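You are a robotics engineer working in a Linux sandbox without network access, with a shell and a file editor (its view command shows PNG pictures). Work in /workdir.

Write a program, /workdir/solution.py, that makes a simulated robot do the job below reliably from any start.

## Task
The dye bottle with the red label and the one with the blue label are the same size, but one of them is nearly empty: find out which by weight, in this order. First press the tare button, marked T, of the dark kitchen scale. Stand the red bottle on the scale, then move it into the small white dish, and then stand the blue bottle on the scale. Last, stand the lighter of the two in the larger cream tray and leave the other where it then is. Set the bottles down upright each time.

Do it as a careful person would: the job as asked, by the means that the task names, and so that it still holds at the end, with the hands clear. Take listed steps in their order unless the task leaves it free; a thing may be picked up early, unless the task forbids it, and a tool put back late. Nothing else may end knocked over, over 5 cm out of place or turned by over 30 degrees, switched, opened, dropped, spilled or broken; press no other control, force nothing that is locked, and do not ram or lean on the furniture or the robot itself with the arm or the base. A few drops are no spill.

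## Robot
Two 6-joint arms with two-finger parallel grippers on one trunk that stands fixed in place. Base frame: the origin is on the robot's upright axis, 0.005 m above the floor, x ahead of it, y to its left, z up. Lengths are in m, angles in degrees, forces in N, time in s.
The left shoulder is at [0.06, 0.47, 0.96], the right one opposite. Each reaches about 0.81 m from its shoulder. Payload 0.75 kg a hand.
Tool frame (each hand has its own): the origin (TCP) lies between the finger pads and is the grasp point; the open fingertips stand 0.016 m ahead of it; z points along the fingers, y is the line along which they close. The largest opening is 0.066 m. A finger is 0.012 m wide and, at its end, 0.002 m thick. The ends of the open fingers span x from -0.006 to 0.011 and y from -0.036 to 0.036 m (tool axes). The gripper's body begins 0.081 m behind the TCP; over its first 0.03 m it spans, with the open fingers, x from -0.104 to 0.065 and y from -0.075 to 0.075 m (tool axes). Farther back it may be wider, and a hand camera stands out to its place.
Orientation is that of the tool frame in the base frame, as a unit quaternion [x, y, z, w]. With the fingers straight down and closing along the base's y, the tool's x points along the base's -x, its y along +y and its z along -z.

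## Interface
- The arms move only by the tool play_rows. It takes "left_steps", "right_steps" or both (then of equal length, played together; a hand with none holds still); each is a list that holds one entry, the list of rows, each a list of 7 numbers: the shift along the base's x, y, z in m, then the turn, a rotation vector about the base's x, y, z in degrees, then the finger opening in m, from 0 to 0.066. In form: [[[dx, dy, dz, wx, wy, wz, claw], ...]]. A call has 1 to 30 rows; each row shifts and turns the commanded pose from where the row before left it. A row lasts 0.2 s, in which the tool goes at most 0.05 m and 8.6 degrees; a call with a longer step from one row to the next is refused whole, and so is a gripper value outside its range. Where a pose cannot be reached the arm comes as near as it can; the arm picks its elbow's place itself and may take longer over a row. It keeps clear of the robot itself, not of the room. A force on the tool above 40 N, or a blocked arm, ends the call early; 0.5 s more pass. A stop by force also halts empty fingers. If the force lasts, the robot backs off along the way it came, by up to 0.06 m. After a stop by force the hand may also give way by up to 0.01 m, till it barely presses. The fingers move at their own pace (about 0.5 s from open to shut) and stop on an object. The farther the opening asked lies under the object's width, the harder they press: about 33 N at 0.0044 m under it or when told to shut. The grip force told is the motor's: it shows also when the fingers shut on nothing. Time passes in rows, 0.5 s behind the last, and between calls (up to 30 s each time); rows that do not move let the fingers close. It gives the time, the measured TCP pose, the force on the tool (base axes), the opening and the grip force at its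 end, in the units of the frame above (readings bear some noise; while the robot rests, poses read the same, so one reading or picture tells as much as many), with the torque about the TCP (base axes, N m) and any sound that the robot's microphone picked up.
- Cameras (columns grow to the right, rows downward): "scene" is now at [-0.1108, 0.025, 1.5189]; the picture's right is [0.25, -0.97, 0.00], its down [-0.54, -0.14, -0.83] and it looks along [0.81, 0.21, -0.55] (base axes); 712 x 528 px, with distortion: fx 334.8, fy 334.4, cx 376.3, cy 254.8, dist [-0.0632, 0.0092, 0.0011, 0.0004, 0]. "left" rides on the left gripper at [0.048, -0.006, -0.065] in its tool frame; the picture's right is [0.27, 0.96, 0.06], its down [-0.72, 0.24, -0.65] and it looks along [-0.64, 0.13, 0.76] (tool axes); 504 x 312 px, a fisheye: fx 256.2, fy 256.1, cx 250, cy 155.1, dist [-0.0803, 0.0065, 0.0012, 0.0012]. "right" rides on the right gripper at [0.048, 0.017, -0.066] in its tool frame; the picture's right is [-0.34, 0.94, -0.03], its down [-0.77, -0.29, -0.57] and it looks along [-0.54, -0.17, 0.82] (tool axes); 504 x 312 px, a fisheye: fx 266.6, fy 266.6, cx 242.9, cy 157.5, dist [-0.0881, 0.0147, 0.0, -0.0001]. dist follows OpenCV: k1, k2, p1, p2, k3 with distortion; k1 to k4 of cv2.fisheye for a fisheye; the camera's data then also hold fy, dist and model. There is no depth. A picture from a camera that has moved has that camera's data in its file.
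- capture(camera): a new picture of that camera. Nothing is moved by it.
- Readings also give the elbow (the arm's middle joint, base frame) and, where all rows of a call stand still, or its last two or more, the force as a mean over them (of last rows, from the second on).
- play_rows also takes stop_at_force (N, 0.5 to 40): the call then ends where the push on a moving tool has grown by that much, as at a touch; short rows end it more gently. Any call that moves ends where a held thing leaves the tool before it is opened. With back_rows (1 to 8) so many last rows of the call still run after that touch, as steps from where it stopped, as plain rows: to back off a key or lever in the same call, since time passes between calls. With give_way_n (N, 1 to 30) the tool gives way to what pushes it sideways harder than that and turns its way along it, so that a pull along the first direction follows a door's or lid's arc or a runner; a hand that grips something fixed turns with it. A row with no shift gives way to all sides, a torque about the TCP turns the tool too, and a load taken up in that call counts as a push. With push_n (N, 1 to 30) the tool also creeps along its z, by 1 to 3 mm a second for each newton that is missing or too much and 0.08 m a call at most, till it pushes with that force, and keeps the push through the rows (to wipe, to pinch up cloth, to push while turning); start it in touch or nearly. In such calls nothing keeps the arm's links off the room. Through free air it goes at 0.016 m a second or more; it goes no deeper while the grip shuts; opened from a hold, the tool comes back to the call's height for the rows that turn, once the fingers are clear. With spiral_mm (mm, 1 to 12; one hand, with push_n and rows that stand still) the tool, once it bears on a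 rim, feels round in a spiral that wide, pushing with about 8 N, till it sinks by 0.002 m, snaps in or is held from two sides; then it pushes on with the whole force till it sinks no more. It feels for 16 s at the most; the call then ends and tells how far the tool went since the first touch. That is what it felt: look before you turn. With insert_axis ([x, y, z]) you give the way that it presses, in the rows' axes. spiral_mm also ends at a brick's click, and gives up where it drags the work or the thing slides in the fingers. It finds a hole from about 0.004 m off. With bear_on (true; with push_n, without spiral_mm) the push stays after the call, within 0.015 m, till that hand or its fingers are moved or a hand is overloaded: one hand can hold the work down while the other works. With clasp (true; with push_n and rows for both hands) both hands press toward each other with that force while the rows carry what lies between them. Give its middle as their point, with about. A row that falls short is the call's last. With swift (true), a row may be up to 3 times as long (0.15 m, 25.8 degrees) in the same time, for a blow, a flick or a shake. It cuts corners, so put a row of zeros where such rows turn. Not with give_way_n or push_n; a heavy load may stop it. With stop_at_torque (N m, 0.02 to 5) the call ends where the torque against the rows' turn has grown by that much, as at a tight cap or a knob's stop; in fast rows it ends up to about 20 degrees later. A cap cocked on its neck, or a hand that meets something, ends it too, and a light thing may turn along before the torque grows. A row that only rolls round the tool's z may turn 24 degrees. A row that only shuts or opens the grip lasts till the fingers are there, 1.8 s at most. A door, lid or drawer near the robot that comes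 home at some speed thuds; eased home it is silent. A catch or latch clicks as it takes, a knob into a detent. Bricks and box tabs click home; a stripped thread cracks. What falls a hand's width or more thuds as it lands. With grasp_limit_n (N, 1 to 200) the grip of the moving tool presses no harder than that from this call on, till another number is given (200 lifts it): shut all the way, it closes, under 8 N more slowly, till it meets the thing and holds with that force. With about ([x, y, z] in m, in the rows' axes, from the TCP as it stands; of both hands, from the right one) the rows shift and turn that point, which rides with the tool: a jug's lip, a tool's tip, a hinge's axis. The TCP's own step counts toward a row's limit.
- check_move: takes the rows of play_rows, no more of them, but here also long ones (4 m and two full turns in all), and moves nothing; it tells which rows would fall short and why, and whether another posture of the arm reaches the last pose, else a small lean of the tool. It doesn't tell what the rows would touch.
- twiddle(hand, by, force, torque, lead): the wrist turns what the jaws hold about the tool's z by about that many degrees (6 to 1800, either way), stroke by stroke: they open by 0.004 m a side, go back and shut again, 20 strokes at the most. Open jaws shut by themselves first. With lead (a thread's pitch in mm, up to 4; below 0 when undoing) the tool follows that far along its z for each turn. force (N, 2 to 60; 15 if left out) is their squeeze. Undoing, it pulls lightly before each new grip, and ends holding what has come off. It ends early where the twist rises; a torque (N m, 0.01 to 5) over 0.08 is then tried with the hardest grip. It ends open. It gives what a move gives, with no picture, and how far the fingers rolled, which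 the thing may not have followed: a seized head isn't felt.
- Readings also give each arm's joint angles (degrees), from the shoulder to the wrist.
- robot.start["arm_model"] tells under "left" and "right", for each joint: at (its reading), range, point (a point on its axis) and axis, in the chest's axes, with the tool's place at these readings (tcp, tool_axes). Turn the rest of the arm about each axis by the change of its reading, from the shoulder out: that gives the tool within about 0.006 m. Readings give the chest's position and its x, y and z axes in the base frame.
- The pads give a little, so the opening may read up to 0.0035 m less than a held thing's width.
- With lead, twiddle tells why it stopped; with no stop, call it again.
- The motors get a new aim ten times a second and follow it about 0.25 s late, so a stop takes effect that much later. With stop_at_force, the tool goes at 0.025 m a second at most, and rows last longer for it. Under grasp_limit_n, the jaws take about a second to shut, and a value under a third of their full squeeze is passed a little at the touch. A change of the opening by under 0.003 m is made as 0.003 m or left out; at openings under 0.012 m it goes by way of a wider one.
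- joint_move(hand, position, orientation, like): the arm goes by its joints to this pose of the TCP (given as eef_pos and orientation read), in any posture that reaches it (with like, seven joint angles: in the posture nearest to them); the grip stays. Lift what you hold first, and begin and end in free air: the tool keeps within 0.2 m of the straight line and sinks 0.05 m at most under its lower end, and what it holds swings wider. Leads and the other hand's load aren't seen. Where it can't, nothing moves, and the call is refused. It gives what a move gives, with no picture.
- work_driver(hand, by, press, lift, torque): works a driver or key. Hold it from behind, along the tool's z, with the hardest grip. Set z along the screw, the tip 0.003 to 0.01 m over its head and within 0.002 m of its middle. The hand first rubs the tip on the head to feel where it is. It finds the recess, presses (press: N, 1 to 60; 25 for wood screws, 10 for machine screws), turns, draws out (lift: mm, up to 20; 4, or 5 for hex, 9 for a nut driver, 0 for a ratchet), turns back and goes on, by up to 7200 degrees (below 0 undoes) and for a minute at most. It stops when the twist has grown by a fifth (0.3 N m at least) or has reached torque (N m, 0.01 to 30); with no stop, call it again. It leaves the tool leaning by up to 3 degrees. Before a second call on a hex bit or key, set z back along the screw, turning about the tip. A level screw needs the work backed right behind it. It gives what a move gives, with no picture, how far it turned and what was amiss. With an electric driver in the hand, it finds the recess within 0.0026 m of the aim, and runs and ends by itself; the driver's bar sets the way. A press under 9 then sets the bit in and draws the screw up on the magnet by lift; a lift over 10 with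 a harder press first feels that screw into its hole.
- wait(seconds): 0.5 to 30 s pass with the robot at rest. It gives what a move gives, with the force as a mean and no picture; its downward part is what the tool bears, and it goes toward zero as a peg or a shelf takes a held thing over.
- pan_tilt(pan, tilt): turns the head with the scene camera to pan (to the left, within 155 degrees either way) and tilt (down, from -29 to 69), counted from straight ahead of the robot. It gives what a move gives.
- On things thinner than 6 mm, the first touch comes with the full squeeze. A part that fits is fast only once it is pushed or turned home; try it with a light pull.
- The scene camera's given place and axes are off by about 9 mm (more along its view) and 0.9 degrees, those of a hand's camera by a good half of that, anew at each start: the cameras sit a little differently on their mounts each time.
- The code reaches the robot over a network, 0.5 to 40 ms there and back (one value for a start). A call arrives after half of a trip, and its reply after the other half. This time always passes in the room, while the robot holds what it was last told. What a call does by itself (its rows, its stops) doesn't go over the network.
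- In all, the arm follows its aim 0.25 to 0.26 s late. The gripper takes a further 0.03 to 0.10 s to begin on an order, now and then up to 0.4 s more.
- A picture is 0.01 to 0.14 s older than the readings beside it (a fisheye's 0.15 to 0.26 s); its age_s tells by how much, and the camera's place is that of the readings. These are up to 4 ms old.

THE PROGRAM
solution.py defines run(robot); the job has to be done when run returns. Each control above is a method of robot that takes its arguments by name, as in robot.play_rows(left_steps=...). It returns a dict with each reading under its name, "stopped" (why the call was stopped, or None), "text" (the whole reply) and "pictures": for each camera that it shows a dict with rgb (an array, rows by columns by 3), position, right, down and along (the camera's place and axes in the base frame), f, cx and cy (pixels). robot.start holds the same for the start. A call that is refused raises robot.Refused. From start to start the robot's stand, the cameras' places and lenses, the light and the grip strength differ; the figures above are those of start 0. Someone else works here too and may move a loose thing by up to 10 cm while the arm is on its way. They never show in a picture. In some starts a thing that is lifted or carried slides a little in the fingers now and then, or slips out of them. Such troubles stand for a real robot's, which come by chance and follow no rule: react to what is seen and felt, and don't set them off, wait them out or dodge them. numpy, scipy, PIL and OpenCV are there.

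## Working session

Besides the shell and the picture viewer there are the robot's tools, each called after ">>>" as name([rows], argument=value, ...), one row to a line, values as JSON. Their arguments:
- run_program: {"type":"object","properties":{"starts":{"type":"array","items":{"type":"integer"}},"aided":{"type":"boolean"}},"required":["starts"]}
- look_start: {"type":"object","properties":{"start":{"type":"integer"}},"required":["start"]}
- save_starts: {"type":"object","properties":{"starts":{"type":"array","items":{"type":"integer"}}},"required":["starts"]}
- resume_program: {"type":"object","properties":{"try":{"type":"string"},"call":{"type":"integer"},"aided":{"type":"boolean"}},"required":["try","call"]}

Start 0 reads:
time_s: 0.0
left_eef_pos: [0.3026, 0.2896, 1.1507]
left_orientation: [0.0, 1.0, 0.003, -0.003]
left_wrist_force: [-0.3, -0.2, -0.8]
left_torque: [0.03, -0.01, 0.0]
left_width: 0.066
left_grip_force: 0.0
left_joint angles: [36.6, -8.1, 0.0, 81.6, 0.0, 107.1, 36.6]
left_elbow: [0.073, 0.4601, 1.265]
right_eef_pos: [0.3003, -0.4698, 1.1569]
right_orientation: [0.001, 1.0, 0.001, -0.005]
right_wrist_force: [0.7, 0.3, 0.1]
right_torque: [0.04, -0.07, 0.01]
right_width: 0.066
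right_grip_force: 0.1
right_joint angles: [0.0, -19.3, 0.0, 91.0, 0.1, 108.9, 0.1]
right_elbow: [0.0169, -0.4701, 1.2629]
chest position: [-0.0001, 0.0001, 0.9601]
chest axes: [[1.0, 0.0, 0.0], [0.0, 1.0, 0.0], [0.0, 0.0, 1.0]]
head pan, tilt: [14.6, 33.6]
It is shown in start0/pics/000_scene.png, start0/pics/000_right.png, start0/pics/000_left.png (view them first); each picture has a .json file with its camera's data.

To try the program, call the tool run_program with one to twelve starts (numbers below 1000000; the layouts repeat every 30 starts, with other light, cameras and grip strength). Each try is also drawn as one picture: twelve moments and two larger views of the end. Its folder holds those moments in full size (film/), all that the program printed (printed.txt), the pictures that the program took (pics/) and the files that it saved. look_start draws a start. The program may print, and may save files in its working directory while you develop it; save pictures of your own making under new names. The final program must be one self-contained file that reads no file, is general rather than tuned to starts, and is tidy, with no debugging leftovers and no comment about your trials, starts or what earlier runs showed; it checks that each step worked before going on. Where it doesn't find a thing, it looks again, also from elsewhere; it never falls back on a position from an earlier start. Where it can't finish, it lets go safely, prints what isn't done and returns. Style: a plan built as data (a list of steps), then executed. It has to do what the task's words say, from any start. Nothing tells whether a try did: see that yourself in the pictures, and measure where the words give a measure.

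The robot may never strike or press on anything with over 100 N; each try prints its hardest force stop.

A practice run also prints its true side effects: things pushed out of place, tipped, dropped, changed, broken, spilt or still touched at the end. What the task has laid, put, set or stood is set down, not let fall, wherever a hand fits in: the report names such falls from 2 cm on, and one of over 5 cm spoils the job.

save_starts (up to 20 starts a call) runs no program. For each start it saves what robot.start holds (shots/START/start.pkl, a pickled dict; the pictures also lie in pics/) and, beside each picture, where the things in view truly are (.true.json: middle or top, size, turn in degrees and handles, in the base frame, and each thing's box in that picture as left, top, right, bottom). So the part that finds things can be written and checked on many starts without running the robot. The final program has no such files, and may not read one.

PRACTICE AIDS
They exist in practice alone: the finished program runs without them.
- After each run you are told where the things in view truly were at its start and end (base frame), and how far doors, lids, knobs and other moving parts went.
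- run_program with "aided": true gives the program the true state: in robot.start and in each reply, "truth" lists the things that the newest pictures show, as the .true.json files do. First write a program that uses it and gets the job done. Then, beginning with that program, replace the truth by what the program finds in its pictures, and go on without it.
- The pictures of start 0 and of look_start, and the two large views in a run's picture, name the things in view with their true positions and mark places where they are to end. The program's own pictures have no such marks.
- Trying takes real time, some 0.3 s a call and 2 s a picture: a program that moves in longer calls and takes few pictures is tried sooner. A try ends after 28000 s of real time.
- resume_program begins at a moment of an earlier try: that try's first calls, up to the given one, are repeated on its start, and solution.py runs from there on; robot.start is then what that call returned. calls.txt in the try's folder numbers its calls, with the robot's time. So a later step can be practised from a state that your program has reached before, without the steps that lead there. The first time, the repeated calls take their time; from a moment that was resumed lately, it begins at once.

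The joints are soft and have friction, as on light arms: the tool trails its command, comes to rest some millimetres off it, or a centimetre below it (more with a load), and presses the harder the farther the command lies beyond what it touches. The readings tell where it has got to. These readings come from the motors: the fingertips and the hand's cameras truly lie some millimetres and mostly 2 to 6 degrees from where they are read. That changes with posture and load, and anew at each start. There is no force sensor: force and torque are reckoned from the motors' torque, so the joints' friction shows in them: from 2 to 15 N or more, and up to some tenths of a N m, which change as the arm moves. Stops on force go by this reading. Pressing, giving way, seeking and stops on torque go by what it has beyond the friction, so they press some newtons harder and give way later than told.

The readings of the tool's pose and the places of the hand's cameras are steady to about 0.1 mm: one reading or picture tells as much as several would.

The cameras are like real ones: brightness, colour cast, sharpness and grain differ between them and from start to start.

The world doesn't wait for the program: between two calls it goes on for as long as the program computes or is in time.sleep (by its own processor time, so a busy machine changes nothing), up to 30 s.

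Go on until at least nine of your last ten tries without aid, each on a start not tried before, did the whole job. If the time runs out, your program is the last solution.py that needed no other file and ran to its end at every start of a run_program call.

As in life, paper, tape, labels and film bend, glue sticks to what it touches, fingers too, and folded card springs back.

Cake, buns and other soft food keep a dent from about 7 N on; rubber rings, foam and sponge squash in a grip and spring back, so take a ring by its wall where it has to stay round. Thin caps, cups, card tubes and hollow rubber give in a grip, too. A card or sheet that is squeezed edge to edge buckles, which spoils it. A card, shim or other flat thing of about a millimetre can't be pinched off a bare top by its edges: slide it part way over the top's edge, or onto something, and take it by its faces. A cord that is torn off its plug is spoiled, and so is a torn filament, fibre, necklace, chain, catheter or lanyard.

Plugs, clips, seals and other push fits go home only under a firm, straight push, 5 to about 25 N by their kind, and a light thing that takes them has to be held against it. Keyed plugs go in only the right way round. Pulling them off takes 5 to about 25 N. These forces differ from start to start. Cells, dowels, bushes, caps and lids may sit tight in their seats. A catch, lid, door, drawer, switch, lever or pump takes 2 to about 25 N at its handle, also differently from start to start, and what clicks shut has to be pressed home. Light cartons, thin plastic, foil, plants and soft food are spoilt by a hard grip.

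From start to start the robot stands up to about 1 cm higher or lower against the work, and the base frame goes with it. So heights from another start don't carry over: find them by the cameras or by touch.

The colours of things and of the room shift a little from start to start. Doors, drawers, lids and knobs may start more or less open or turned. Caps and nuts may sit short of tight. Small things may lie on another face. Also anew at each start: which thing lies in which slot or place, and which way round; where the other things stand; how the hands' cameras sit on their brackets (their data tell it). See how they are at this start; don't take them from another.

```bash
cd /workdir; ls -laR . | head -50; cat start0/pics/*.json; nproc; python3 -c "import cv2, scipy, numpy; print(cv2.__version__, scipy.__version__, numpy.__version__)"
```

```text
.:
total 16
drwxr-xr-x  4 agent agent 4096 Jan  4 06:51 .
drwxr-xr-x 22 root  root  4096 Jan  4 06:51 ..
drwxr-xr-x  2 agent agent 4096 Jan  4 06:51 pics
drwxr-xr-x  3 agent agent 4096 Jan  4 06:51 start0

./pics:
total 8
drwxr-xr-x 2 agent agent 4096 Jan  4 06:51 .
drwxr-xr-x 4 agent agent 4096 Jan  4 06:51 ..

./start0:
total 12
drwxr-xr-x 3 agent agent 4096 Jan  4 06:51 .
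drwxr-xr-x 4 agent agent 4096 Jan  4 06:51 ..
drwxr-xr-x 2 agent agent 4096 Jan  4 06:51 pics

./start0/pics:
total 1132
drwxr-xr-x 2 agent agent   4096 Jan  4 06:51 .
drwxr-xr-x 3 agent agent   4096 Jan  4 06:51 ..
-rw-r--r-- 1 agent agent    274 Jan  1  1970 000_left.json
-rw-r--r-- 1 agent agent 254517 Jan  1  1970 000_left.png
-rw-r--r-- 1 agent agent    273 Jan  1  1970 000_right.json
-rw-r--r-- 1 agent agent 233945 Jan  1  1970 000_right.png
-rw-r--r-- 1 agent agent    276 Jan  1  1970 000_scene.json
-rw-r--r-- 1 agent agent 640911 Jan  1  1970 000_scene.png
{"position": [0.2544, 0.2828, 1.2158], "right": [-0.2656, 0.9629, -0.0477], "down": [0.7277, 0.2326, 0.6452], "along": [0.6323, 0.1367, -0.7625], "f": 256.2, "cx": 250.0, "cy": 155.1, "fy": 256.1, "dist": [-0.0803, 0.0065, 0.0012, 0.0012], "model": "fisheye", "age_s": 0.22}{"position": [0.2532, -0.4514, 1.2231], "right": [0.3387, 0.9405, 0.0278], "down": [0.7742, -0.2953, 0.5599], "along": [0.5348, -0.1681, -0.8281], "f": 266.6, "cx": 242.9, "cy": 157.5, "fy": 266.6, "dist": [-0.0881, 0.0147, 0.0, -0.0001], "model": "fisheye", "age_s": 0.23}{"position": [-0.1108, 0.025, 1.5189], "right": [0.2513, -0.9679, 0.0], "down": [-0.5357, -0.1391, -0.8329], "along": [0.8062, 0.2093, -0.5534], "f": 334.8, "cx": 376.3, "cy": 254.8, "fy": 334.4, "dist": [-0.0632, 0.0092, 0.0011, 0.0004, 0], "model": "radial", "age_s": 0.037}2
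4.12.0 1.16.1 2.3.5
```

View /workdir/start0/pics/000_scene.png

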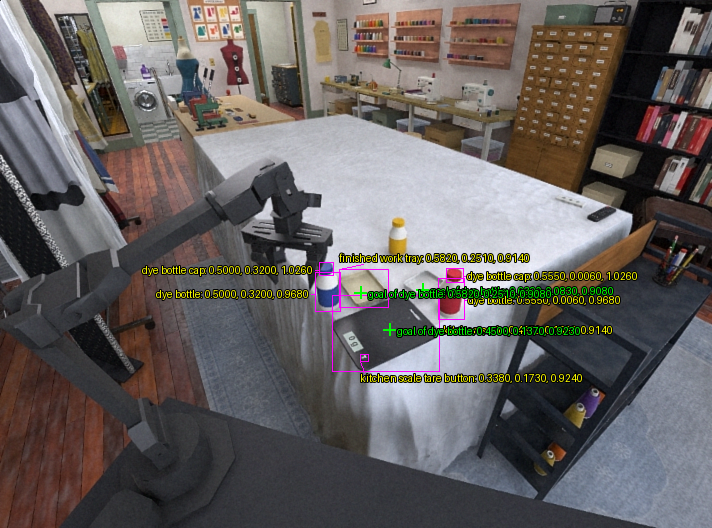

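View /workdir/start0/pics/000_left.png

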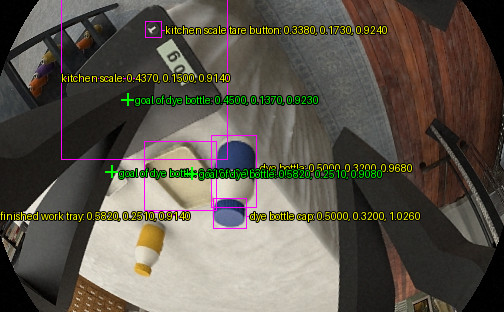

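View /workdir/start0/pics/000_right.png

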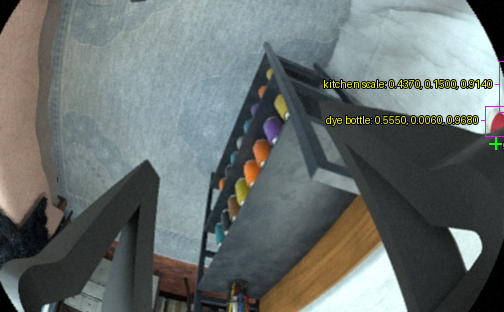

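>>> save_starts(starts=[0,1,2,3,4,5,6,7,8,9,10,11,12,13,14,15,16,17,18,19])

```text
shots/0: start.pkl, pics/000_scene.true.json, pics/000_right.true.json, pics/000_left.true.json
shots/1: start.pkl, pics/000_scene.true.json, pics/000_right.true.json, pics/000_left.true.json
shots/2: start.pkl, pics/000_scene.true.json, pics/000_right.true.json, pics/000_left.true.json
shots/3: start.pkl, pics/000_scene.true.json, pics/000_right.true.json, pics/000_left.true.json
shots/4: start.pkl, pics/000_scene.true.json, pics/000_right.true.json, pics/000_left.true.json
shots/5: start.pkl, pics/000_scene.true.json, pics/000_right.true.json, pics/000_left.true.json
shots/6: start.pkl, pics/000_scene.true.json, pics/000_right.true.json, pics/000_left.true.json
shots/7: start.pkl, pics/000_scene.true.json, pics/000_right.true.json, pics/000_left.true.json
shots/8: start.pkl, pics/000_scene.true.json, pics/000_right.true.json, pics/000_left.true.json
shots/9: start.pkl, pics/000_scene.true.json, pics/000_right.true.json, pics/000_left.true.json
shots/10: start.pkl, pics/000_scene.true.json, pics/000_right.true.json, pics/000_left.true.json
shots/11: start.pkl, pics/000_scene.true.json, pics/000_right.true.json, pics/000_left.true.json
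shots/12: start.pkl, pics/000_scene.true.json, pics/000_right.true.json, pics/000_left.true.json
shots/13: start.pkl, pics/000_scene.true.json, pics/000_right.true.json, pics/000_left.true.json
shots/14: start.pkl, pics/000_scene.true.json, pics/000_right.true.json, pics/000_left.true.json
shots/15: start.pkl, pics/000_scene.true.json, pics/000_right.true.json, pics/000_left.true.json
shots/16: start.pkl, pics/000_scene.true.json, pics/000_right.true.json, pics/000_left.true.json
shots/17: start.pkl, pics/000_scene.true.json, pics/000_right.true.json, pics/000_left.true.json
shots/18: start.pkl, pics/000_scene.true.json, pics/000_right.true.json, pics/000_left.true.json
shots/19: start.pkl, pics/000_scene.true.json, pics/000_right.true.json, pics/000_left.true.json
```

```bash
cd /workdir; ls shots/0 shots/0/pics; cat shots/0/pics/000_scene.true.json; echo; cat shots/0/pics/000_left.true.json; echo; python3 -c "
import pickle
s=pickle.load(open('shots/0/start.pkl','rb'))
for k,v in s.items():
    if k=='pictures':
        for c,p in v.items(): print(c,{a:(b if a!='rgb' else b.shape) for a,b in p.items()})
    else: print(k,repr(v))
"
```

```text
shots/0:
pics
start.pkl

shots/0/pics:
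000_left.json
000_left.png
000_left.true.json
000_right.json
000_right.png
000_right.true.json
000_scene.json
000_scene.png
000_scene.true.json
{"time_s": 0.0, "things": [{"name": "kitchen scale tare button", "centre": [0.338, 0.173, 0.924], "handles": [[0.338, 0.173, 0.926]], "moves": "slides", "axis": [0.0, 0.0, -1.0], "now": -0.0, "shut_open": [0.0, 0.002], "box": [360, 354, 368, 361]}, {"name": "dye bottle", "centre": [0.555, 0.006, 0.968], "size": [0.056, 0.056, 0.125], "yaw": 119.0, "tilt": 0, "foot_top_z": [0.905, 1.03], "box": [438, 278, 464, 319]}, {"name": "kitchen scale pan", "top": [0.45, 0.137, 0.923], "size": [0.146, 0.14], "yaw": -136.0}, {"name": "gem dish", "top": [0.639, 0.083, 0.908], "size": [0.088, 0.068], "yaw": 144.0}, {"name": "dye bottle", "centre": [0.5, 0.32, 0.968], "size": [0.056, 0.056, 0.125], "yaw": 151.0, "tilt": 0, "foot_top_z": [0.905, 1.03], "box": [315, 272, 340, 311]}, {"name": "finished work tray", "top": [0.582, 0.251, 0.908], "size": [0.088, 0.118], "yaw": 133.0}, {"name": "dye bottle cap", "centre": [0.5, 0.32, 1.026], "size": [0.037, 0.037, 0.016], "yaw": 151.0, "tilt": 0, "foot_top_z": [1.018, 1.034], "box": [319, 262, 333, 275]}, {"name": "kitchen scale", "centre": [0.437, 0.15, 0.914], "size": [0.17, 0.22, 0.018], "yaw": -136.0, "tilt": 0, "foot_top_z": [0.905, 0.923], "box": [332, 295, 439, 371]}, {"name": "finished work tray", "centre": [0.582, 0.251, 0.914], "size": [0.1, 0.13, 0.018], "yaw": 133.0, "tilt": 0, "foot_top_z": [0.905, 0.923], "box": [339, 269, 388, 307]}, {"name": "dye bottle cap", "centre": [0.555, 0.006, 1.026], "size": [0.037, 0.037, 0.016], "yaw": 119.0, "tilt": 0, "foot_top_z": [1.018, 1.034], "box": [446, 268, 463, 282]}]}
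{"time_s": 0.0, "things": [{"name": "kitchen scale tare button", "centre": [0.338, 0.173, 0.924], "handles": [[0.338, 0.173, 0.926]], "moves": "slides", "axis": [0.0, 0.0, -1.0], "now": -0.0, "shut_open": [0.0, 0.002], "box": [145, 21, 161, 37]}, {"name": "dye bottle", "centre": [0.555, 0.006, 0.968], "size": [0.056, 0.056, 0.125], "yaw": 119.0, "tilt": 0, "foot_top_z": [0.905, 1.03]}, {"name": "kitchen scale pan", "top": [0.45, 0.137, 0.923], "size": [0.146, 0.14], "yaw": -136.0}, {"name": "gem dish", "top": [0.639, 0.083, 0.908], "size": [0.088, 0.068], "yaw": 144.0}, {"name": "dye bottle", "centre": [0.5, 0.32, 0.968], "size": [0.056, 0.056, 0.125], "yaw": 151.0, "tilt": 0, "foot_top_z": [0.905, 1.03], "box": [211, 135, 256, 207]}, {"name": "finished work tray", "top": [0.582, 0.251, 0.908], "size": [0.088, 0.118], "yaw": 133.0}, {"name": "dye bottle cap", "centre": [0.5, 0.32, 1.026], "size": [0.037, 0.037, 0.016], "yaw": 151.0, "tilt": 0, "foot_top_z": [1.018, 1.034], "box": [213, 198, 246, 228]}, {"name": "kitchen scale", "centre": [0.437, 0.15, 0.914], "size": [0.17, 0.22, 0.018], "yaw": -136.0, "tilt": 0, "foot_top_z": [0.905, 0.923], "box": [61, -3, 227, 159]}, {"name": "finished work tray", "centre": [0.582, 0.251, 0.914], "size": [0.1, 0.13, 0.018], "yaw": 133.0, "tilt": 0, "foot_top_z": [0.905, 0.923], "box": [144, 141, 216, 210]}, {"name": "dye bottle cap", "centre": [0.555, 0.006, 1.026], "size": [0.037, 0.037, 0.016], "yaw": 119.0, "tilt": 0, "foot_top_z": [1.018, 1.034]}]}
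stopped None
text 'time_s: 0.0\nleft_eef_pos: [0.3026, 0.2896, 1.1507]\nleft_orientation: [0.0, 1.0, 0.003, -0.003]\nleft_wrist_force: [-0.3, -0.2, -0.8]\nleft_torque: [0.03, -0.01, 0.0]\nleft_width: 0.066\nleft_grip_force: 0.0\nleft_joint angles: [36.6, -8.1, 0.0, 81.6, 0.0, 107.1, 36.6]\nleft_elbow: [0.073, 0.4601, 1.265]\nright_eef_pos: [0.3003, -0.4698, 1.1569]\nright_orientation: [0.001, 1.0, 0.001, -0.005]\nright_wrist_force: [0.7, 0.3, 0.1]\nright_torque: [0.04, -0.07, 0.01]\nright_width: 0.066\nright_grip_force: 0.1\nright_joint angles: [0.0, -19.3, 0.0, 91.0, 0.1, 108.9, 0.1]\nright_elbow: [0.0169, -0.4701, 1.2629]\nchest position: [-0.0001, 0.0001, 0.9601]\nchest axes: [[1.0, 0.0, 0.0], [0.0, 1.0, 0.0], [0.0, 0.0, 1.0]]\nhead pan, tilt: [14.6, 33.6]'
time_s 0.0
left_eef_pos [0.3026, 0.2896, 1.1507]
left_orientation [0.0, 1.0, 0.003, -0.003]
left_wrist_force [-0.3, -0.2, -0.8]
left_torque [0.03, -0.01, 0.0]
left_width 0.066
left_grip_force 0.0
left_joint angles [36.6, -8.1, 0.0, 81.6, 0.0, 107.1, 36.6]
left_elbow [0.073, 0.4601, 1.265]
right_eef_pos [0.3003, -0.4698, 1.1569]
right_orientation [0.001, 1.0, 0.001, -0.005]
right_wrist_force [0.7, 0.3, 0.1]
right_torque [0.04, -0.07, 0.01]
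right_width 0.066
right_grip_force 0.1
right_joint angles [0.0, -19.3, 0.0, 91.0, 0.1, 108.9, 0.1]
right_elbow [0.0169, -0.4701, 1.2629]
chest position [-0.0001, 0.0001, 0.9601]
chest axes [[1.0, 0.0, 0.0], [0.0, 1.0, 0.0], [0.0, 0.0, 1.0]]
head pan, tilt [14.6, 33.6]
scene {'position': array([-0.1108,  0.025 ,  1.5189]), 'right': array([ 0.2513, -0.9679,  0.    ]), 'down': array([-0.5357, -0.1391, -0.8329]), 'along': array([ 0.8062,  0.2093, -0.5534]), 'f': 334.8, 'cx': 376.3, 'cy': 254.8, 'fy': 334.4, 'dist': array([-0.0632,  0.0092,  0.0011,  0.0004,  0.    ]), 'model': 'radial', 'age_s': 0.037, 'rgb': (528, 712, 3)}
right {'position': array([ 0.2532, -0.4514,  1.2231]), 'right': array([0.3387, 0.9405, 0.0278]), 'down': array([ 0.7742, -0.2953,  0.5599]), 'along': array([ 0.5348, -0.1681, -0.8281]), 'f': 266.6, 'cx': 242.9, 'cy': 157.5, 'fy': 266.6, 'dist': array([-0.0881,  0.0147,  0.    , -0.0001]), 'model': 'fisheye', 'age_s': 0.23, 'rgb': (312, 504, 3)}
left {'position': array([0.2544, 0.2828, 1.2158]), 'right': array([-0.2656,  0.9629, -0.0477]), 'down': array([0.7277, 0.2326, 0.6452]), 'along': array([ 0.6323,  0.1367, -0.7625]), 'f': 256.2, 'cx': 250.0, 'cy': 155.1, 'fy': 256.1, 'dist': array([-0.0803,  0.0065,  0.0012,  0.0012]), 'model': 'fisheye', 'age_s': 0.22, 'rgb': (312, 504, 3)}
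arm_model {'left': {'at': [36.65, -8.09, 0.0, 81.58, -0.01, 107.13, 36.56], 'range': [[-175.0, 175.0], [-104.0, 70.0], [0.0, 0.0], [2.0, 178.0], [-175.0, 175.0], [-105.0, 126.0], [-175.0, 175.0]], 'point': [[0.06, 0.47, -0.0481], [0.06, 0.47, 0.0], [0.06, 0.47, 0.0], [0.0734, 0.46, 0.3054], [0.2273, 0.3455, 0.3622], [0.3042, 0.2883, 0.3907], [0.3033, 0.289, 0.2859]], 'axis': [[0.0, 0.0, -1.0], [0.5969, 0.8023, 0.0], [0.0, 0.0, 0.0], [0.5969, 0.8023, 0.0], [-0.7692, 0.5723, -0.2842], [0.5969, 0.8023, 0.0001], [0.0086, -0.0065, 0.9999]], 'slides': [False, False, False, False, False, False, False], 'tcp': [0.3026, 0.2896, 0.1909], 'tool_axes': [[-1.0, 0.0007, 0.0078], [0.0007, 1.0, 0.0065], [-0.0078, 0.0065, -0.9999]]}, 'right': {'at': [0.01, -19.26, 0.0, 91.02, 0.1, 108.86, 0.06], 'range': [[-175.0, 175.0], [-104.0, 70.0], [0.0, 0.0], [2.0, 178.0], [-175.0, 175.0], [-105.0, 126.0], [-175.0, 175.0]], 'point': [[0.06, -0.47, -0.048], [0.06, -0.47, 0.0], [0.06, -0.47, 0.0], [0.0173, -0.47, 0.3029], [0.2072, -0.47, 0.3655], [0.3022, -0.47, 0.3968], [0.3011, -0.4698, 0.292]], 'axis': [[0.0, 0.0, 1.0], [-0.0001, 1.0, 0.0], [0.0, 0.0, 0.0], [-0.0001, 1.0, 0.0], [0.9497, 0.0001, 0.313], [-0.0007, 1.0, 0.0016], [-0.0108, 0.0016, -0.9999]], 'slides': [False, False, False, False, False, False, False], 'tcp': [0.3001, -0.4696, 0.197], 'tool_axes': [[-0.9999, 0.0012, 0.01], [0.0012, 1.0, 0.0016], [-0.01, 0.0016, -0.9999]]}}
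```

```bash
cd /workdir; mkdir -p dev; cat > dev/summ.py <<'E'
import pickle, json, sys, numpy as np, cv2, os
ims=[]
for s in sorted(int(x) for x in os.listdir('shots')):
    st=pickle.load(open(f'shots/{s}/start.pkl','rb'))
    t=json.load(open(f'shots/{s}/pics/000_scene.true.json'))['things']
    print('==',s,st['left_eef_pos'],st['right_eef_pos'],st['head pan, tilt'], st['pictures']['scene']['position'])
    for x in sorted(t,key=lambda x:x['name']):
        print('   ',x['name'],x.get('centre',x.get('top')),x.get('size'),x.get('yaw'),x.get('foot_top_z'))
E
python3 dev/summ.py
```

```text
== 0 [0.3026, 0.2896, 1.1507] [0.3003, -0.4698, 1.1569] [14.6, 33.6] [-0.1108  0.025   1.5189]
    dye bottle [0.555, 0.006, 0.968] [0.056, 0.056, 0.125] 119.0 [0.905, 1.03]
    dye bottle [0.5, 0.32, 0.968] [0.056, 0.056, 0.125] 151.0 [0.905, 1.03]
    dye bottle cap [0.5, 0.32, 1.026] [0.037, 0.037, 0.016] 151.0 [1.018, 1.034]
    dye bottle cap [0.555, 0.006, 1.026] [0.037, 0.037, 0.016] 119.0 [1.018, 1.034]
    finished work tray [0.582, 0.251, 0.908] [0.088, 0.118] 133.0 None
    finished work tray [0.582, 0.251, 0.914] [0.1, 0.13, 0.018] 133.0 [0.905, 0.923]
    gem dish [0.639, 0.083, 0.908] [0.088, 0.068] 144.0 None
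    kitchen scale [0.437, 0.15, 0.914] [0.17, 0.22, 0.018] -136.0 [0.905, 0.923]
    kitchen scale pan [0.45, 0.137, 0.923] [0.146, 0.14] -136.0 None
    kitchen scale tare button [0.338, 0.173, 0.924] None None None
== 1 [0.3002, 0.4696, 1.1573] [0.2724, -0.3178, 1.1881] [-40.5, 48.6] [-0.1411 -0.0562  1.4944]
    dye bottle [0.328, -0.448, 0.977] [0.056, 0.056, 0.125] 93.0 [0.914, 1.039]
    dye bottle [0.54, -0.226, 0.977] [0.056, 0.056, 0.125] 89.0 [0.914, 1.039]
    dye bottle [0.604, -0.527, 0.977] [0.056, 0.056, 0.125] 83.0 [0.914, 1.039]
    dye bottle cap [0.328, -0.448, 1.035] [0.037, 0.037, 0.016] 93.0 [1.027, 1.043]
    dye bottle cap [0.54, -0.226, 1.035] [0.037, 0.037, 0.016] 89.0 [1.027, 1.043]
    dye bottle cap [0.604, -0.527, 1.035] [0.037, 0.037, 0.016] 83.0 [1.027, 1.043]
    finished work tray [0.542, -0.348, 0.917] [0.088, 0.118] 96.0 None
    finished work tray [0.542, -0.348, 0.923] [0.1, 0.13, 0.018] 96.0 [0.914, 0.932]
    gem dish [0.417, -0.479, 0.917] [0.088, 0.068] 99.0 None
    gem dish [0.417, -0.479, 0.923] [0.1, 0.08, 0.018] 99.0 [0.914, 0.932]
    kitchen scale [0.371, -0.273, 0.923] [0.17, 0.22, 0.018] -179.0 [0.914, 0.932]
    kitchen scale pan [0.371, -0.291, 0.932] [0.146, 0.14] -179.0 None
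    kitchen scale tare button [0.315, -0.188, 0.933] None None None
== 2 [0.2888, 0.2064, 1.1323] [0.2856, -0.0553, 1.1311] [-1.3, 50.2] [-0.122  -0.0019  1.492 ]
    dye bottle [0.542, 0.007, 0.981] [0.056, 0.056, 0.125] 128.0 [0.918, 1.043]
    dye bottle [0.472, 0.294, 0.981] [0.056, 0.056, 0.125] 149.0 [0.918, 1.043]
    dye bottle cap [0.472, 0.294, 1.039] [0.037, 0.037, 0.016] 149.0 [1.031, 1.047]
    dye bottle cap [0.542, 0.007, 1.039] [0.037, 0.037, 0.016] 128.0 [1.031, 1.047]
    finished work tray [0.576, 0.247, 0.921] [0.088, 0.118] 133.0 None
    finished work tray [0.576, 0.247, 0.927] [0.1, 0.13, 0.018] 133.0 [0.918, 0.936]
    gem dish [0.613, 0.065, 0.921] [0.088, 0.068] 132.0 None
    gem dish [0.613, 0.065, 0.927] [0.1, 0.08, 0.018] 132.0 [0.918, 0.936]
    kitchen scale [0.426, 0.146, 0.927] [0.17, 0.22, 0.018] -135.0 [0.918, 0.936]
    kitchen scale pan [0.439, 0.133, 0.936] [0.146, 0.14] -135.0 None
    kitchen scale tare button [0.326, 0.168, 0.937] None None None
== 3 [0.3002, 0.4698, 1.1574] [0.2629, -0.3256, 1.1849] [-26.7, 51.2] [-0.1321 -0.0377  1.4906]
    dye bottle [0.299, -0.417, 0.964] [0.056, 0.056, 0.125] 93.0 [0.901, 1.026]
    dye bottle [0.494, -0.2, 0.964] [0.056, 0.056, 0.125] 94.0 [0.901, 1.026]
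    dye bottle [0.579, -0.494, 0.964] [0.056, 0.056, 0.125] 87.0 [0.901, 1.026]
    dye bottle cap [0.299, -0.417, 1.022] [0.037, 0.037, 0.016] 93.0 [1.014, 1.03]
    dye bottle cap [0.494, -0.2, 1.022] [0.037, 0.037, 0.016] 94.0 [1.014, 1.03]
    dye bottle cap [0.579, -0.494, 1.022] [0.037, 0.037, 0.016] 87.0 [1.014, 1.03]
    finished work tray [0.513, -0.315, 0.904] [0.088, 0.118] 74.0 None
    finished work tray [0.513, -0.315, 0.91] [0.1, 0.13, 0.018] 74.0 [0.901, 0.919]
    gem dish [0.395, -0.451, 0.904] [0.088, 0.068] 97.0 None
    gem dish [0.395, -0.451, 0.91] [0.1, 0.08, 0.018] 97.0 [0.901, 0.919]
    kitchen scale [0.345, -0.253, 0.91] [0.17, 0.22, 0.018] 172.0 [0.901, 0.919]
    kitchen scale pan [0.342, -0.271, 0.919] [0.146, 0.14] 172.0 None
    kitchen scale tare button [0.302, -0.16, 0.92] None None None
== 4 [0.2961, 0.1955, 1.1178] [0.2826, -0.0686, 1.1169] [4.1, 49.8] [-0.1218  0.0061  1.4927]
    dye bottle [0.548, -0.016, 0.966] [0.056, 0.056, 0.125] 151.0 [0.904, 1.029]
    dye bottle [0.489, 0.278, 0.966] [0.056, 0.056, 0.125] 146.0 [0.904, 1.029]
    dye bottle cap [0.489, 0.278, 1.024] [0.037, 0.037, 0.016] 146.0 [1.016, 1.032]
    dye bottle cap [0.548, -0.016, 1.024] [0.037, 0.037, 0.016] 151.0 [1.016, 1.032]
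    finished work tray [0.597, 0.227, 0.907] [0.088, 0.118] 151.0 None
    finished work tray [0.597, 0.227, 0.913] [0.1, 0.13, 0.018] 151.0 [0.904, 0.922]
    gem dish [0.626, 0.033, 0.907] [0.088, 0.068] 135.0 None
    gem dish [0.626, 0.033, 0.913] [0.1, 0.08, 0.018] 135.0 [0.904, 0.922]
    kitchen scale [0.431, 0.127, 0.913] [0.17, 0.22, 0.018] -130.0 [0.904, 0.922]
    kitchen scale pan [0.445, 0.115, 0.922] [0.146, 0.14] -130.0 None
    kitchen scale tare button [0.33, 0.141, 0.923] None None None
== 5 [0.3042, 0.1832, 1.1343] [0.3004, -0.4698, 1.1575] [-2.6, 49.0] [-0.1208 -0.0039  1.4938]
    dye bottle [0.532, -0.047, 0.982] [0.056, 0.056, 0.125] 152.0 [0.919, 1.044]
    dye bottle [0.496, 0.262, 0.982] [0.056, 0.056, 0.125] 120.0 [0.919, 1.044]
    dye bottle cap [0.496, 0.262, 1.04] [0.037, 0.037, 0.016] 120.0 [1.032, 1.048]
    dye bottle cap [0.532, -0.047, 1.04] [0.037, 0.037, 0.016] 152.0 [1.032, 1.048]
    finished work tray [0.592, 0.201, 0.922] [0.088, 0.118] 115.0 None
    finished work tray [0.592, 0.201, 0.928] [0.1, 0.13, 0.018] 115.0 [0.919, 0.937]
    gem dish [0.619, 0.042, 0.922] [0.088, 0.068] 141.0 None
    gem dish [0.619, 0.042, 0.928] [0.1, 0.08, 0.018] 141.0 [0.919, 0.937]
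    kitchen scale [0.431, 0.103, 0.928] [0.17, 0.22, 0.018] -136.0 [0.919, 0.937]
    kitchen scale pan [0.444, 0.09, 0.937] [0.146, 0.14] -136.0 None
    kitchen scale tare button [0.332, 0.128, 0.938] None None None
== 6 [0.3036, 0.2878, 1.1545] [0.3004, -0.4698, 1.1576] [11.4, 43.1] [-0.1077  0.0201  1.4945]
    dye bottle [0.535, 0.048, 0.964] [0.056, 0.056, 0.125] 152.0 [0.901, 1.026]
    dye bottle [0.483, 0.348, 0.964] [0.056, 0.056, 0.125] 159.0 [0.901, 1.026]
    dye bottle cap [0.483, 0.348, 1.022] [0.037, 0.037, 0.016] 159.0 [1.014, 1.03]
    dye bottle cap [0.535, 0.048, 1.022] [0.037, 0.037, 0.016] 152.0 [1.014, 1.03]
    finished work tray [0.572, 0.291, 0.904] [0.088, 0.118] 125.0 None
    finished work tray [0.572, 0.291, 0.91] [0.1, 0.13, 0.018] 125.0 [0.901, 0.919]
    gem dish [0.611, 0.098, 0.904] [0.088, 0.068] 144.0 None
    gem dish [0.611, 0.098, 0.91] [0.1, 0.08, 0.018] 144.0 [0.901, 0.919]
    kitchen scale [0.421, 0.167, 0.91] [0.17, 0.22, 0.018] -141.0 [0.901, 0.919]
    kitchen scale pan [0.432, 0.153, 0.919] [0.146, 0.14] -141.0 None
    kitchen scale tare button [0.324, 0.2, 0.92] None None None
== 7 [0.3966, 0.4703, 1.1149] [0.3122, -0.384, 1.1198] [-26.0, 43.7] [-0.1246 -0.0402  1.5021]
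    dye bottle [0.398, -0.394, 0.967] [0.056, 0.056, 0.125] 111.0 [0.904, 1.029]
    dye bottle [0.575, -0.15, 0.967] [0.056, 0.056, 0.125] 78.0 [0.904, 1.029]
    dye bottle [0.686, -0.438, 0.967] [0.056, 0.056, 0.125] 93.0 [0.904, 1.029]
    dye bottle cap [0.398, -0.394, 1.025] [0.037, 0.037, 0.016] 111.0 [1.017, 1.033]
    dye bottle cap [0.575, -0.15, 1.025] [0.037, 0.037, 0.016] 78.0 [1.017, 1.033]
    dye bottle cap [0.686, -0.438, 1.025] [0.037, 0.037, 0.016] 93.0 [1.017, 1.033]
    finished work tray [0.607, -0.262, 0.907] [0.088, 0.118] 91.0 None
    finished work tray [0.607, -0.262, 0.913] [0.1, 0.13, 0.018] 91.0 [0.904, 0.922]
    gem dish [0.511, -0.409, 0.907] [0.088, 0.068] 105.0 None
    gem dish [0.511, -0.409, 0.913] [0.1, 0.08, 0.018] 105.0 [0.904, 0.922]
    kitchen scale [0.428, -0.226, 0.913] [0.17, 0.22, 0.018] -175.0 [0.904, 0.922]
    kitchen scale pan [0.429, -0.244, 0.922] [0.146, 0.14] -175.0 None
    kitchen scale tare button [0.366, -0.145, 0.923] None None None
== 8 [0.3563, 0.2932, 1.1166] [0.3003, -0.4701, 1.157] [23.1, 48.5] [-0.1272  0.0341  1.4945]
    dye bottle [0.52, 0.024, 0.965] [0.056, 0.056, 0.125] 151.0 [0.902, 1.027]
    dye bottle [0.45, 0.32, 0.965] [0.056, 0.056, 0.125] 152.0 [0.902, 1.027]
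    dye bottle [0.741, 0.21, 0.965] [0.056, 0.056, 0.125] 142.0 [0.902, 1.027]
    dye bottle cap [0.45, 0.32, 1.023] [0.037, 0.037, 0.016] 152.0 [1.015, 1.031]
    dye bottle cap [0.52, 0.024, 1.023] [0.037, 0.037, 0.016] 151.0 [1.015, 1.031]
    dye bottle cap [0.741, 0.21, 1.023] [0.037, 0.037, 0.016] 142.0 [1.015, 1.031]
    finished work tray [0.559, 0.251, 0.905] [0.088, 0.118] 140.0 None
    finished work tray [0.559, 0.251, 0.911] [0.1, 0.13, 0.018] 140.0 [0.902, 0.92]
    gem dish [0.584, 0.09, 0.905] [0.088, 0.068] 160.0 None
    gem dish [0.584, 0.09, 0.911] [0.1, 0.08, 0.018] 160.0 [0.902, 0.92]
    kitchen scale [0.404, 0.157, 0.911] [0.17, 0.22, 0.018] -126.0 [0.902, 0.92]
    kitchen scale pan [0.418, 0.147, 0.92] [0.146, 0.14] -126.0 None
    kitchen scale tare button [0.302, 0.163, 0.921] None None None
== 9 [0.3002, 0.4705, 1.1574] [0.2471, -0.3382, 1.2024] [-22.3, 48.2] [-0.1263 -0.033   1.4951]
    dye bottle [0.367, -0.423, 0.965] [0.056, 0.056, 0.125] 97.0 [0.903, 1.028]
    dye bottle [0.563, -0.201, 0.965] [0.056, 0.056, 0.125] 105.0 [0.903, 1.028]
    dye bottle cap [0.367, -0.423, 1.023] [0.037, 0.037, 0.016] 97.0 [1.015, 1.031]
    dye bottle cap [0.563, -0.201, 1.023] [0.037, 0.037, 0.016] 105.0 [1.015, 1.031]
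    finished work tray [0.576, -0.301, 0.906] [0.088, 0.118] 89.0 None
    finished work tray [0.576, -0.301, 0.912] [0.1, 0.13, 0.018] 89.0 [0.903, 0.921]
    gem dish [0.476, -0.449, 0.906] [0.088, 0.068] 97.0 None
    gem dish [0.476, -0.449, 0.912] [0.1, 0.08, 0.018] 97.0 [0.903, 0.921]
    kitchen scale [0.405, -0.255, 0.912] [0.17, 0.22, 0.018] -179.0 [0.903, 0.921]
    kitchen scale pan [0.405, -0.273, 0.921] [0.146, 0.14] -179.0 None
    kitchen scale tare button [0.348, -0.17, 0.922] None None None
== 10 [0.3814, 0.361, 1.1252] [0.3004, -0.4696, 1.1576] [24.9, 45.1] [-0.1252  0.038   1.4998]
    dye bottle [0.574, 0.031, 0.973] [0.056, 0.056, 0.125] 126.0 [0.91, 1.035]
    dye bottle [0.488, 0.326, 0.973] [0.056, 0.056, 0.125] 161.0 [0.91, 1.035]
    dye bottle cap [0.488, 0.326, 1.031] [0.037, 0.037, 0.016] 161.0 [1.023, 1.039]
    dye bottle cap [0.574, 0.031, 1.031] [0.037, 0.037, 0.016] 126.0 [1.023, 1.039]
    dye bottle cap [0.79, 0.224, 1.031] [0.037, 0.037, 0.016] 141.0 [1.023, 1.039]
    finished work tray [0.607, 0.272, 0.913] [0.088, 0.118] 144.0 None
    finished work tray [0.607, 0.272, 0.919] [0.1, 0.13, 0.018] 144.0 [0.91, 0.928]
    gem dish [0.648, 0.112, 0.913] [0.088, 0.068] 143.0 None
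    gem dish [0.648, 0.112, 0.919] [0.1, 0.08, 0.018] 143.0 [0.91, 0.928]
    kitchen scale [0.446, 0.171, 0.919] [0.17, 0.22, 0.018] -126.0 [0.91, 0.928]
    kitchen scale pan [0.46, 0.16, 0.928] [0.146, 0.14] -126.0 None
    kitchen scale tare button [0.344, 0.178, 0.929] None None None
== 11 [0.3001, 0.4698, 1.1581] [0.3355, -0.4047, 1.1334] [-35.9, 39.5] [-0.1298 -0.0558  1.5089]
    dye bottle [0.342, -0.44, 0.981] [0.056, 0.056, 0.125] 74.0 [0.919, 1.044]
    dye bottle [0.548, -0.234, 0.981] [0.056, 0.056, 0.125] 76.0 [0.919, 1.044]
    dye bottle [0.623, -0.534, 0.981] [0.056, 0.056, 0.125] 84.0 [0.919, 1.044]
    dye bottle cap [0.342, -0.44, 1.039] [0.037, 0.037, 0.016] 74.0 [1.031, 1.047]
    dye bottle cap [0.548, -0.234, 1.039] [0.037, 0.037, 0.016] 76.0 [1.031, 1.047]
    dye bottle cap [0.623, -0.534, 1.039] [0.037, 0.037, 0.016] 84.0 [1.031, 1.047]
    finished work tray [0.567, -0.344, 0.922] [0.088, 0.118] 84.0 None
    finished work tray [0.567, -0.344, 0.928] [0.1, 0.13, 0.018] 84.0 [0.919, 0.937]
    gem dish [0.458, -0.46, 0.922] [0.088, 0.068] 85.0 None
    gem dish [0.458, -0.46, 0.928] [0.1, 0.08, 0.018] 85.0 [0.919, 0.937]
    kitchen scale [0.399, -0.28, 0.928] [0.17, 0.22, 0.018] 177.0 [0.919, 0.937]
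    kitchen scale pan [0.398, -0.298, 0.937] [0.146, 0.14] 177.0 None
    kitchen scale tare button [0.349, -0.191, 0.938] None None None
== 12 [0.2996, 0.4696, 1.157] [0.2738, -0.3171, 1.1931] [-41.8, 38.6] [-0.1355 -0.064   1.5104]
    dye bottle [0.349, -0.574, 0.975] [0.056, 0.056, 0.125] 103.0 [0.913, 1.038]
    dye bottle [0.527, -0.346, 0.975] [0.056, 0.056, 0.125] 84.0 [0.913, 1.038]
    dye bottle cap [0.527, -0.346, 1.033] [0.037, 0.037, 0.016] 84.0 [1.025, 1.041]
    dye bottle cap [0.349, -0.574, 1.033] [0.037, 0.037, 0.016] 103.0 [1.025, 1.041]
    finished work tray [0.563, -0.457, 0.916] [0.088, 0.118] 106.0 None
    finished work tray [0.563, -0.457, 0.922] [0.1, 0.13, 0.018] 106.0 [0.913, 0.931]
    gem dish [0.431, -0.603, 0.916] [0.088, 0.068] 73.0 None
    gem dish [0.431, -0.603, 0.922] [0.1, 0.08, 0.018] 73.0 [0.913, 0.931]
    kitchen scale [0.386, -0.405, 0.922] [0.17, 0.22, 0.018] 175.0 [0.913, 0.931]
    kitchen scale pan [0.384, -0.423, 0.931] [0.146, 0.14] 175.0 None
    kitchen scale tare button [0.339, -0.314, 0.932] None None None
== 13 [0.2683, 0.1116, 1.1305] [0.259, -0.1308, 1.1312] [-3.1, 51.7] [-0.1238 -0.0046  1.4899]
    dye bottle [0.566, -0.196, 0.979] [0.056, 0.056, 0.125] 121.0 [0.917, 1.042]
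    dye bottle [0.574, 0.097, 0.979] [0.056, 0.056, 0.125] 142.0 [0.917, 1.042]
    dye bottle cap [0.574, 0.097, 1.037] [0.037, 0.037, 0.016] 142.0 [1.029, 1.045]
    dye bottle cap [0.566, -0.196, 1.037] [0.037, 0.037, 0.016] 121.0 [1.029, 1.045]
    finished work tray [0.65, 0.024, 0.92] [0.088, 0.118] 133.0 None
    finished work tray [0.65, 0.024, 0.926] [0.1, 0.13, 0.018] 133.0 [0.917, 0.935]
    gem dish [0.644, -0.151, 0.92] [0.088, 0.068] 140.0 None
    gem dish [0.644, -0.151, 0.926] [0.1, 0.08, 0.018] 140.0 [0.917, 0.935]
    kitchen scale [0.486, -0.047, 0.926] [0.17, 0.22, 0.018] -141.0 [0.917, 0.935]
    kitchen scale pan [0.497, -0.061, 0.935] [0.146, 0.14] -141.0 None
    kitchen scale tare button [0.389, -0.015, 0.936] None None None
== 14 [0.3001, 0.4697, 1.1576] [0.2859, -0.4136, 1.1471] [-25.5, 37.9] [-0.1199 -0.0415  1.5116]
    dye bottle [0.337, -0.454, 0.964] [0.056, 0.056, 0.125] 71.0 [0.902, 1.027]
    dye bottle [0.556, -0.237, 0.964] [0.056, 0.056, 0.125] 83.0 [0.902, 1.027]
    dye bottle [0.618, -0.538, 0.964] [0.056, 0.056, 0.125] 84.0 [0.902, 1.027]
    dye bottle cap [0.337, -0.454, 1.022] [0.037, 0.037, 0.016] 71.0 [1.014, 1.03]
    dye bottle cap [0.556, -0.237, 1.022] [0.037, 0.037, 0.016] 83.0 [1.014, 1.03]
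    dye bottle cap [0.618, -0.538, 1.022] [0.037, 0.037, 0.016] 84.0 [1.014, 1.03]
    finished work tray [0.56, -0.363, 0.905] [0.088, 0.118] 77.0 None
    finished work tray [0.56, -0.363, 0.911] [0.1, 0.13, 0.018] 77.0 [0.902, 0.92]
    gem dish [0.444, -0.488, 0.905] [0.088, 0.068] 88.0 None
    gem dish [0.444, -0.488, 0.911] [0.1, 0.08, 0.018] 88.0 [0.902, 0.92]
    kitchen scale [0.379, -0.285, 0.911] [0.17, 0.22, 0.018] 161.0 [0.902, 0.92]
    kitchen scale pan [0.373, -0.302, 0.92] [0.146, 0.14] 161.0 None
    kitchen scale tare button [0.355, -0.185, 0.921] None None None
== 15 [0.2907, 0.2026, 1.1181] [0.2764, -0.0896, 1.1168] [-7.0, 51.2] [-0.1238 -0.0103  1.4906]
    dye bottle [0.526, -0.057, 0.967] [0.056, 0.056, 0.125] 145.0 [0.904, 1.029]
    dye bottle [0.474, 0.238, 0.967] [0.056, 0.056, 0.125] 128.0 [0.904, 1.029]
    dye bottle cap [0.474, 0.238, 1.025] [0.037, 0.037, 0.016] 128.0 [1.017, 1.033]
    dye bottle cap [0.526, -0.057, 1.025] [0.037, 0.037, 0.016] 145.0 [1.017, 1.033]
    finished work tray [0.576, 0.177, 0.907] [0.088, 0.118] 136.0 None
    finished work tray [0.576, 0.177, 0.913] [0.1, 0.13, 0.018] 136.0 [0.904, 0.922]
    gem dish [0.6, -0.004, 0.907] [0.088, 0.068] 131.0 None
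    gem dish [0.6, -0.004, 0.913] [0.1, 0.08, 0.018] 131.0 [0.904, 0.922]
    kitchen scale [0.424, 0.083, 0.913] [0.17, 0.22, 0.018] -131.0 [0.904, 0.922]
    kitchen scale pan [0.437, 0.071, 0.922] [0.146, 0.14] -131.0 None
    kitchen scale tare button [0.323, 0.098, 0.923] None None None
== 16 [0.2805, 0.2169, 1.1319] [0.2849, -0.0564, 1.1293] [24.3, 45.4] [-0.1249  0.037   1.4994]
    dye bottle [0.577, -0.006, 0.979] [0.056, 0.056, 0.125] 148.0 [0.917, 1.042]
    dye bottle [0.521, 0.287, 0.979] [0.056, 0.056, 0.125] 126.0 [0.917, 1.042]
    dye bottle cap [0.521, 0.287, 1.037] [0.037, 0.037, 0.016] 126.0 [1.029, 1.045]
    dye bottle cap [0.577, -0.006, 1.037] [0.037, 0.037, 0.016] 148.0 [1.029, 1.045]
    finished work tray [0.629, 0.221, 0.92] [0.088, 0.118] 127.0 None
    finished work tray [0.629, 0.221, 0.926] [0.1, 0.13, 0.018] 127.0 [0.917, 0.935]
    gem dish [0.661, 0.065, 0.92] [0.088, 0.068] 128.0 None
    gem dish [0.661, 0.065, 0.926] [0.1, 0.08, 0.018] 128.0 [0.917, 0.935]
    kitchen scale [0.474, 0.142, 0.926] [0.17, 0.22, 0.018] -141.0 [0.917, 0.935]
    kitchen scale pan [0.486, 0.128, 0.935] [0.146, 0.14] -141.0 None
    kitchen scale tare button [0.377, 0.174, 0.936] None None None
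== 17 [0.3045, 0.182, 1.121] [0.3, -0.4703, 1.158] [0.7, 36.5] [-1.0960e-01  1.3000e-03  1.5139e+00]
    dye bottle [0.534, -0.046, 0.968] [0.056, 0.056, 0.125] 136.0 [0.906, 1.031]
    dye bottle [0.47, 0.246, 0.968] [0.056, 0.056, 0.125] 144.0 [0.906, 1.031]
    dye bottle cap [0.47, 0.246, 1.026] [0.037, 0.037, 0.016] 144.0 [1.018, 1.034]
    dye bottle cap [0.534, -0.046, 1.026] [0.037, 0.037, 0.016] 136.0 [1.018, 1.034]
    finished work tray [0.582, 0.189, 0.909] [0.088, 0.118] 148.0 None
    finished work tray [0.582, 0.189, 0.915] [0.1, 0.13, 0.018] 148.0 [0.906, 0.924]
    gem dish [0.612, 0.037, 0.909] [0.088, 0.068] 158.0 None
    gem dish [0.612, 0.037, 0.915] [0.1, 0.08, 0.018] 158.0 [0.906, 0.924]
    kitchen scale [0.42, 0.082, 0.915] [0.17, 0.22, 0.018] -124.0 [0.906, 0.924]
    kitchen scale pan [0.435, 0.072, 0.924] [0.146, 0.14] -124.0 None
    kitchen scale tare button [0.318, 0.085, 0.925] None None None
== 18 [0.3001, 0.4695, 1.1575] [0.2531, -0.3338, 1.2073] [-22.5, 39.4] [-0.119  -0.0364  1.5091]
    dye bottle [0.383, -0.4, 0.949] [0.056, 0.056, 0.125] 96.0 [0.904, 0.995]
    dye bottle [0.493, -0.223, 0.973] [0.056, 0.056, 0.125] 66.0 [0.91, 1.035]
    dye bottle [0.562, -0.526, 0.973] [0.056, 0.056, 0.125] 84.0 [0.91, 1.035]
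    dye bottle cap [0.493, -0.223, 1.031] [0.037, 0.037, 0.016] 66.0 [1.023, 1.039]
    dye bottle cap [0.439, -0.41, 0.941] [0.037, 0.037, 0.016] 96.0 [0.916, 0.967]
    dye bottle cap [0.562, -0.526, 1.031] [0.037, 0.037, 0.016] 84.0 [1.023, 1.039]
    finished work tray [0.514, -0.349, 0.913] [0.088, 0.118] 96.0 None
    finished work tray [0.514, -0.349, 0.919] [0.1, 0.13, 0.018] 96.0 [0.91, 0.928]
    gem dish [0.372, -0.467, 0.913] [0.088, 0.068] 70.0 None
    gem dish [0.372, -0.467, 0.919] [0.1, 0.08, 0.018] 70.0 [0.91, 0.928]
    kitchen scale [0.34, -0.272, 0.919] [0.17, 0.22, 0.018] 180.0 [0.91, 0.928]
    kitchen scale pan [0.34, -0.29, 0.928] [0.146, 0.14] 180.0 None
    kitchen scale tare button [0.286, -0.186, 0.929] None None None
== 19 [0.3065, 0.178, 1.12] [0.2798, -0.0778, 1.1194] [4.4, 47.3] [-0.1192  0.0068  1.4964]
    dye bottle [0.516, -0.058, 0.968] [0.056, 0.056, 0.125] 140.0 [0.906, 1.031]
    dye bottle [0.487, 0.241, 0.968] [0.056, 0.056, 0.125] 118.0 [0.906, 1.031]
    dye bottle cap [0.487, 0.241, 1.026] [0.037, 0.037, 0.016] 118.0 [1.018, 1.034]
    dye bottle cap [0.516, -0.058, 1.026] [0.037, 0.037, 0.016] 140.0 [1.018, 1.034]
    finished work tray [0.58, 0.178, 0.909] [0.088, 0.118] 143.0 None
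    finished work tray [0.58, 0.178, 0.915] [0.1, 0.13, 0.018] 143.0 [0.906, 0.924]
    gem dish [0.612, 0.017, 0.909] [0.088, 0.068] 134.0 None
    gem dish [0.612, 0.017, 0.915] [0.1, 0.08, 0.018] 134.0 [0.906, 0.924]
    kitchen scale [0.426, 0.085, 0.915] [0.17, 0.22, 0.018] -133.0 [0.906, 0.924]
    kitchen scale pan [0.439, 0.073, 0.924] [0.146, 0.14] -133.0 None
    kitchen scale tare button [0.326, 0.104, 0.925] None None None
```

```bash
cd /workdir; python3 -c "
import pickle,numpy as np,cv2
for k in range(0,20,6):
    ims=[]
    for s in range(k,k+6):
        if s<20:
            im=pickle.load(open(f'shots/{s}/start.pkl','rb'))['pictures']['scene']['rgb'][:,:,::-1].copy()
            cv2.putText(im,str(s),(5,25),0,1,(0,255,0),2)
        else: im=np.zeros_like(im)
        ims.append(im)
    cv2.imwrite(f'dev/m{k}.png',np.vstack([np.hstack(ims[:3]),np.hstack(ims[3:])]))
"
```

```text
(no output)
```

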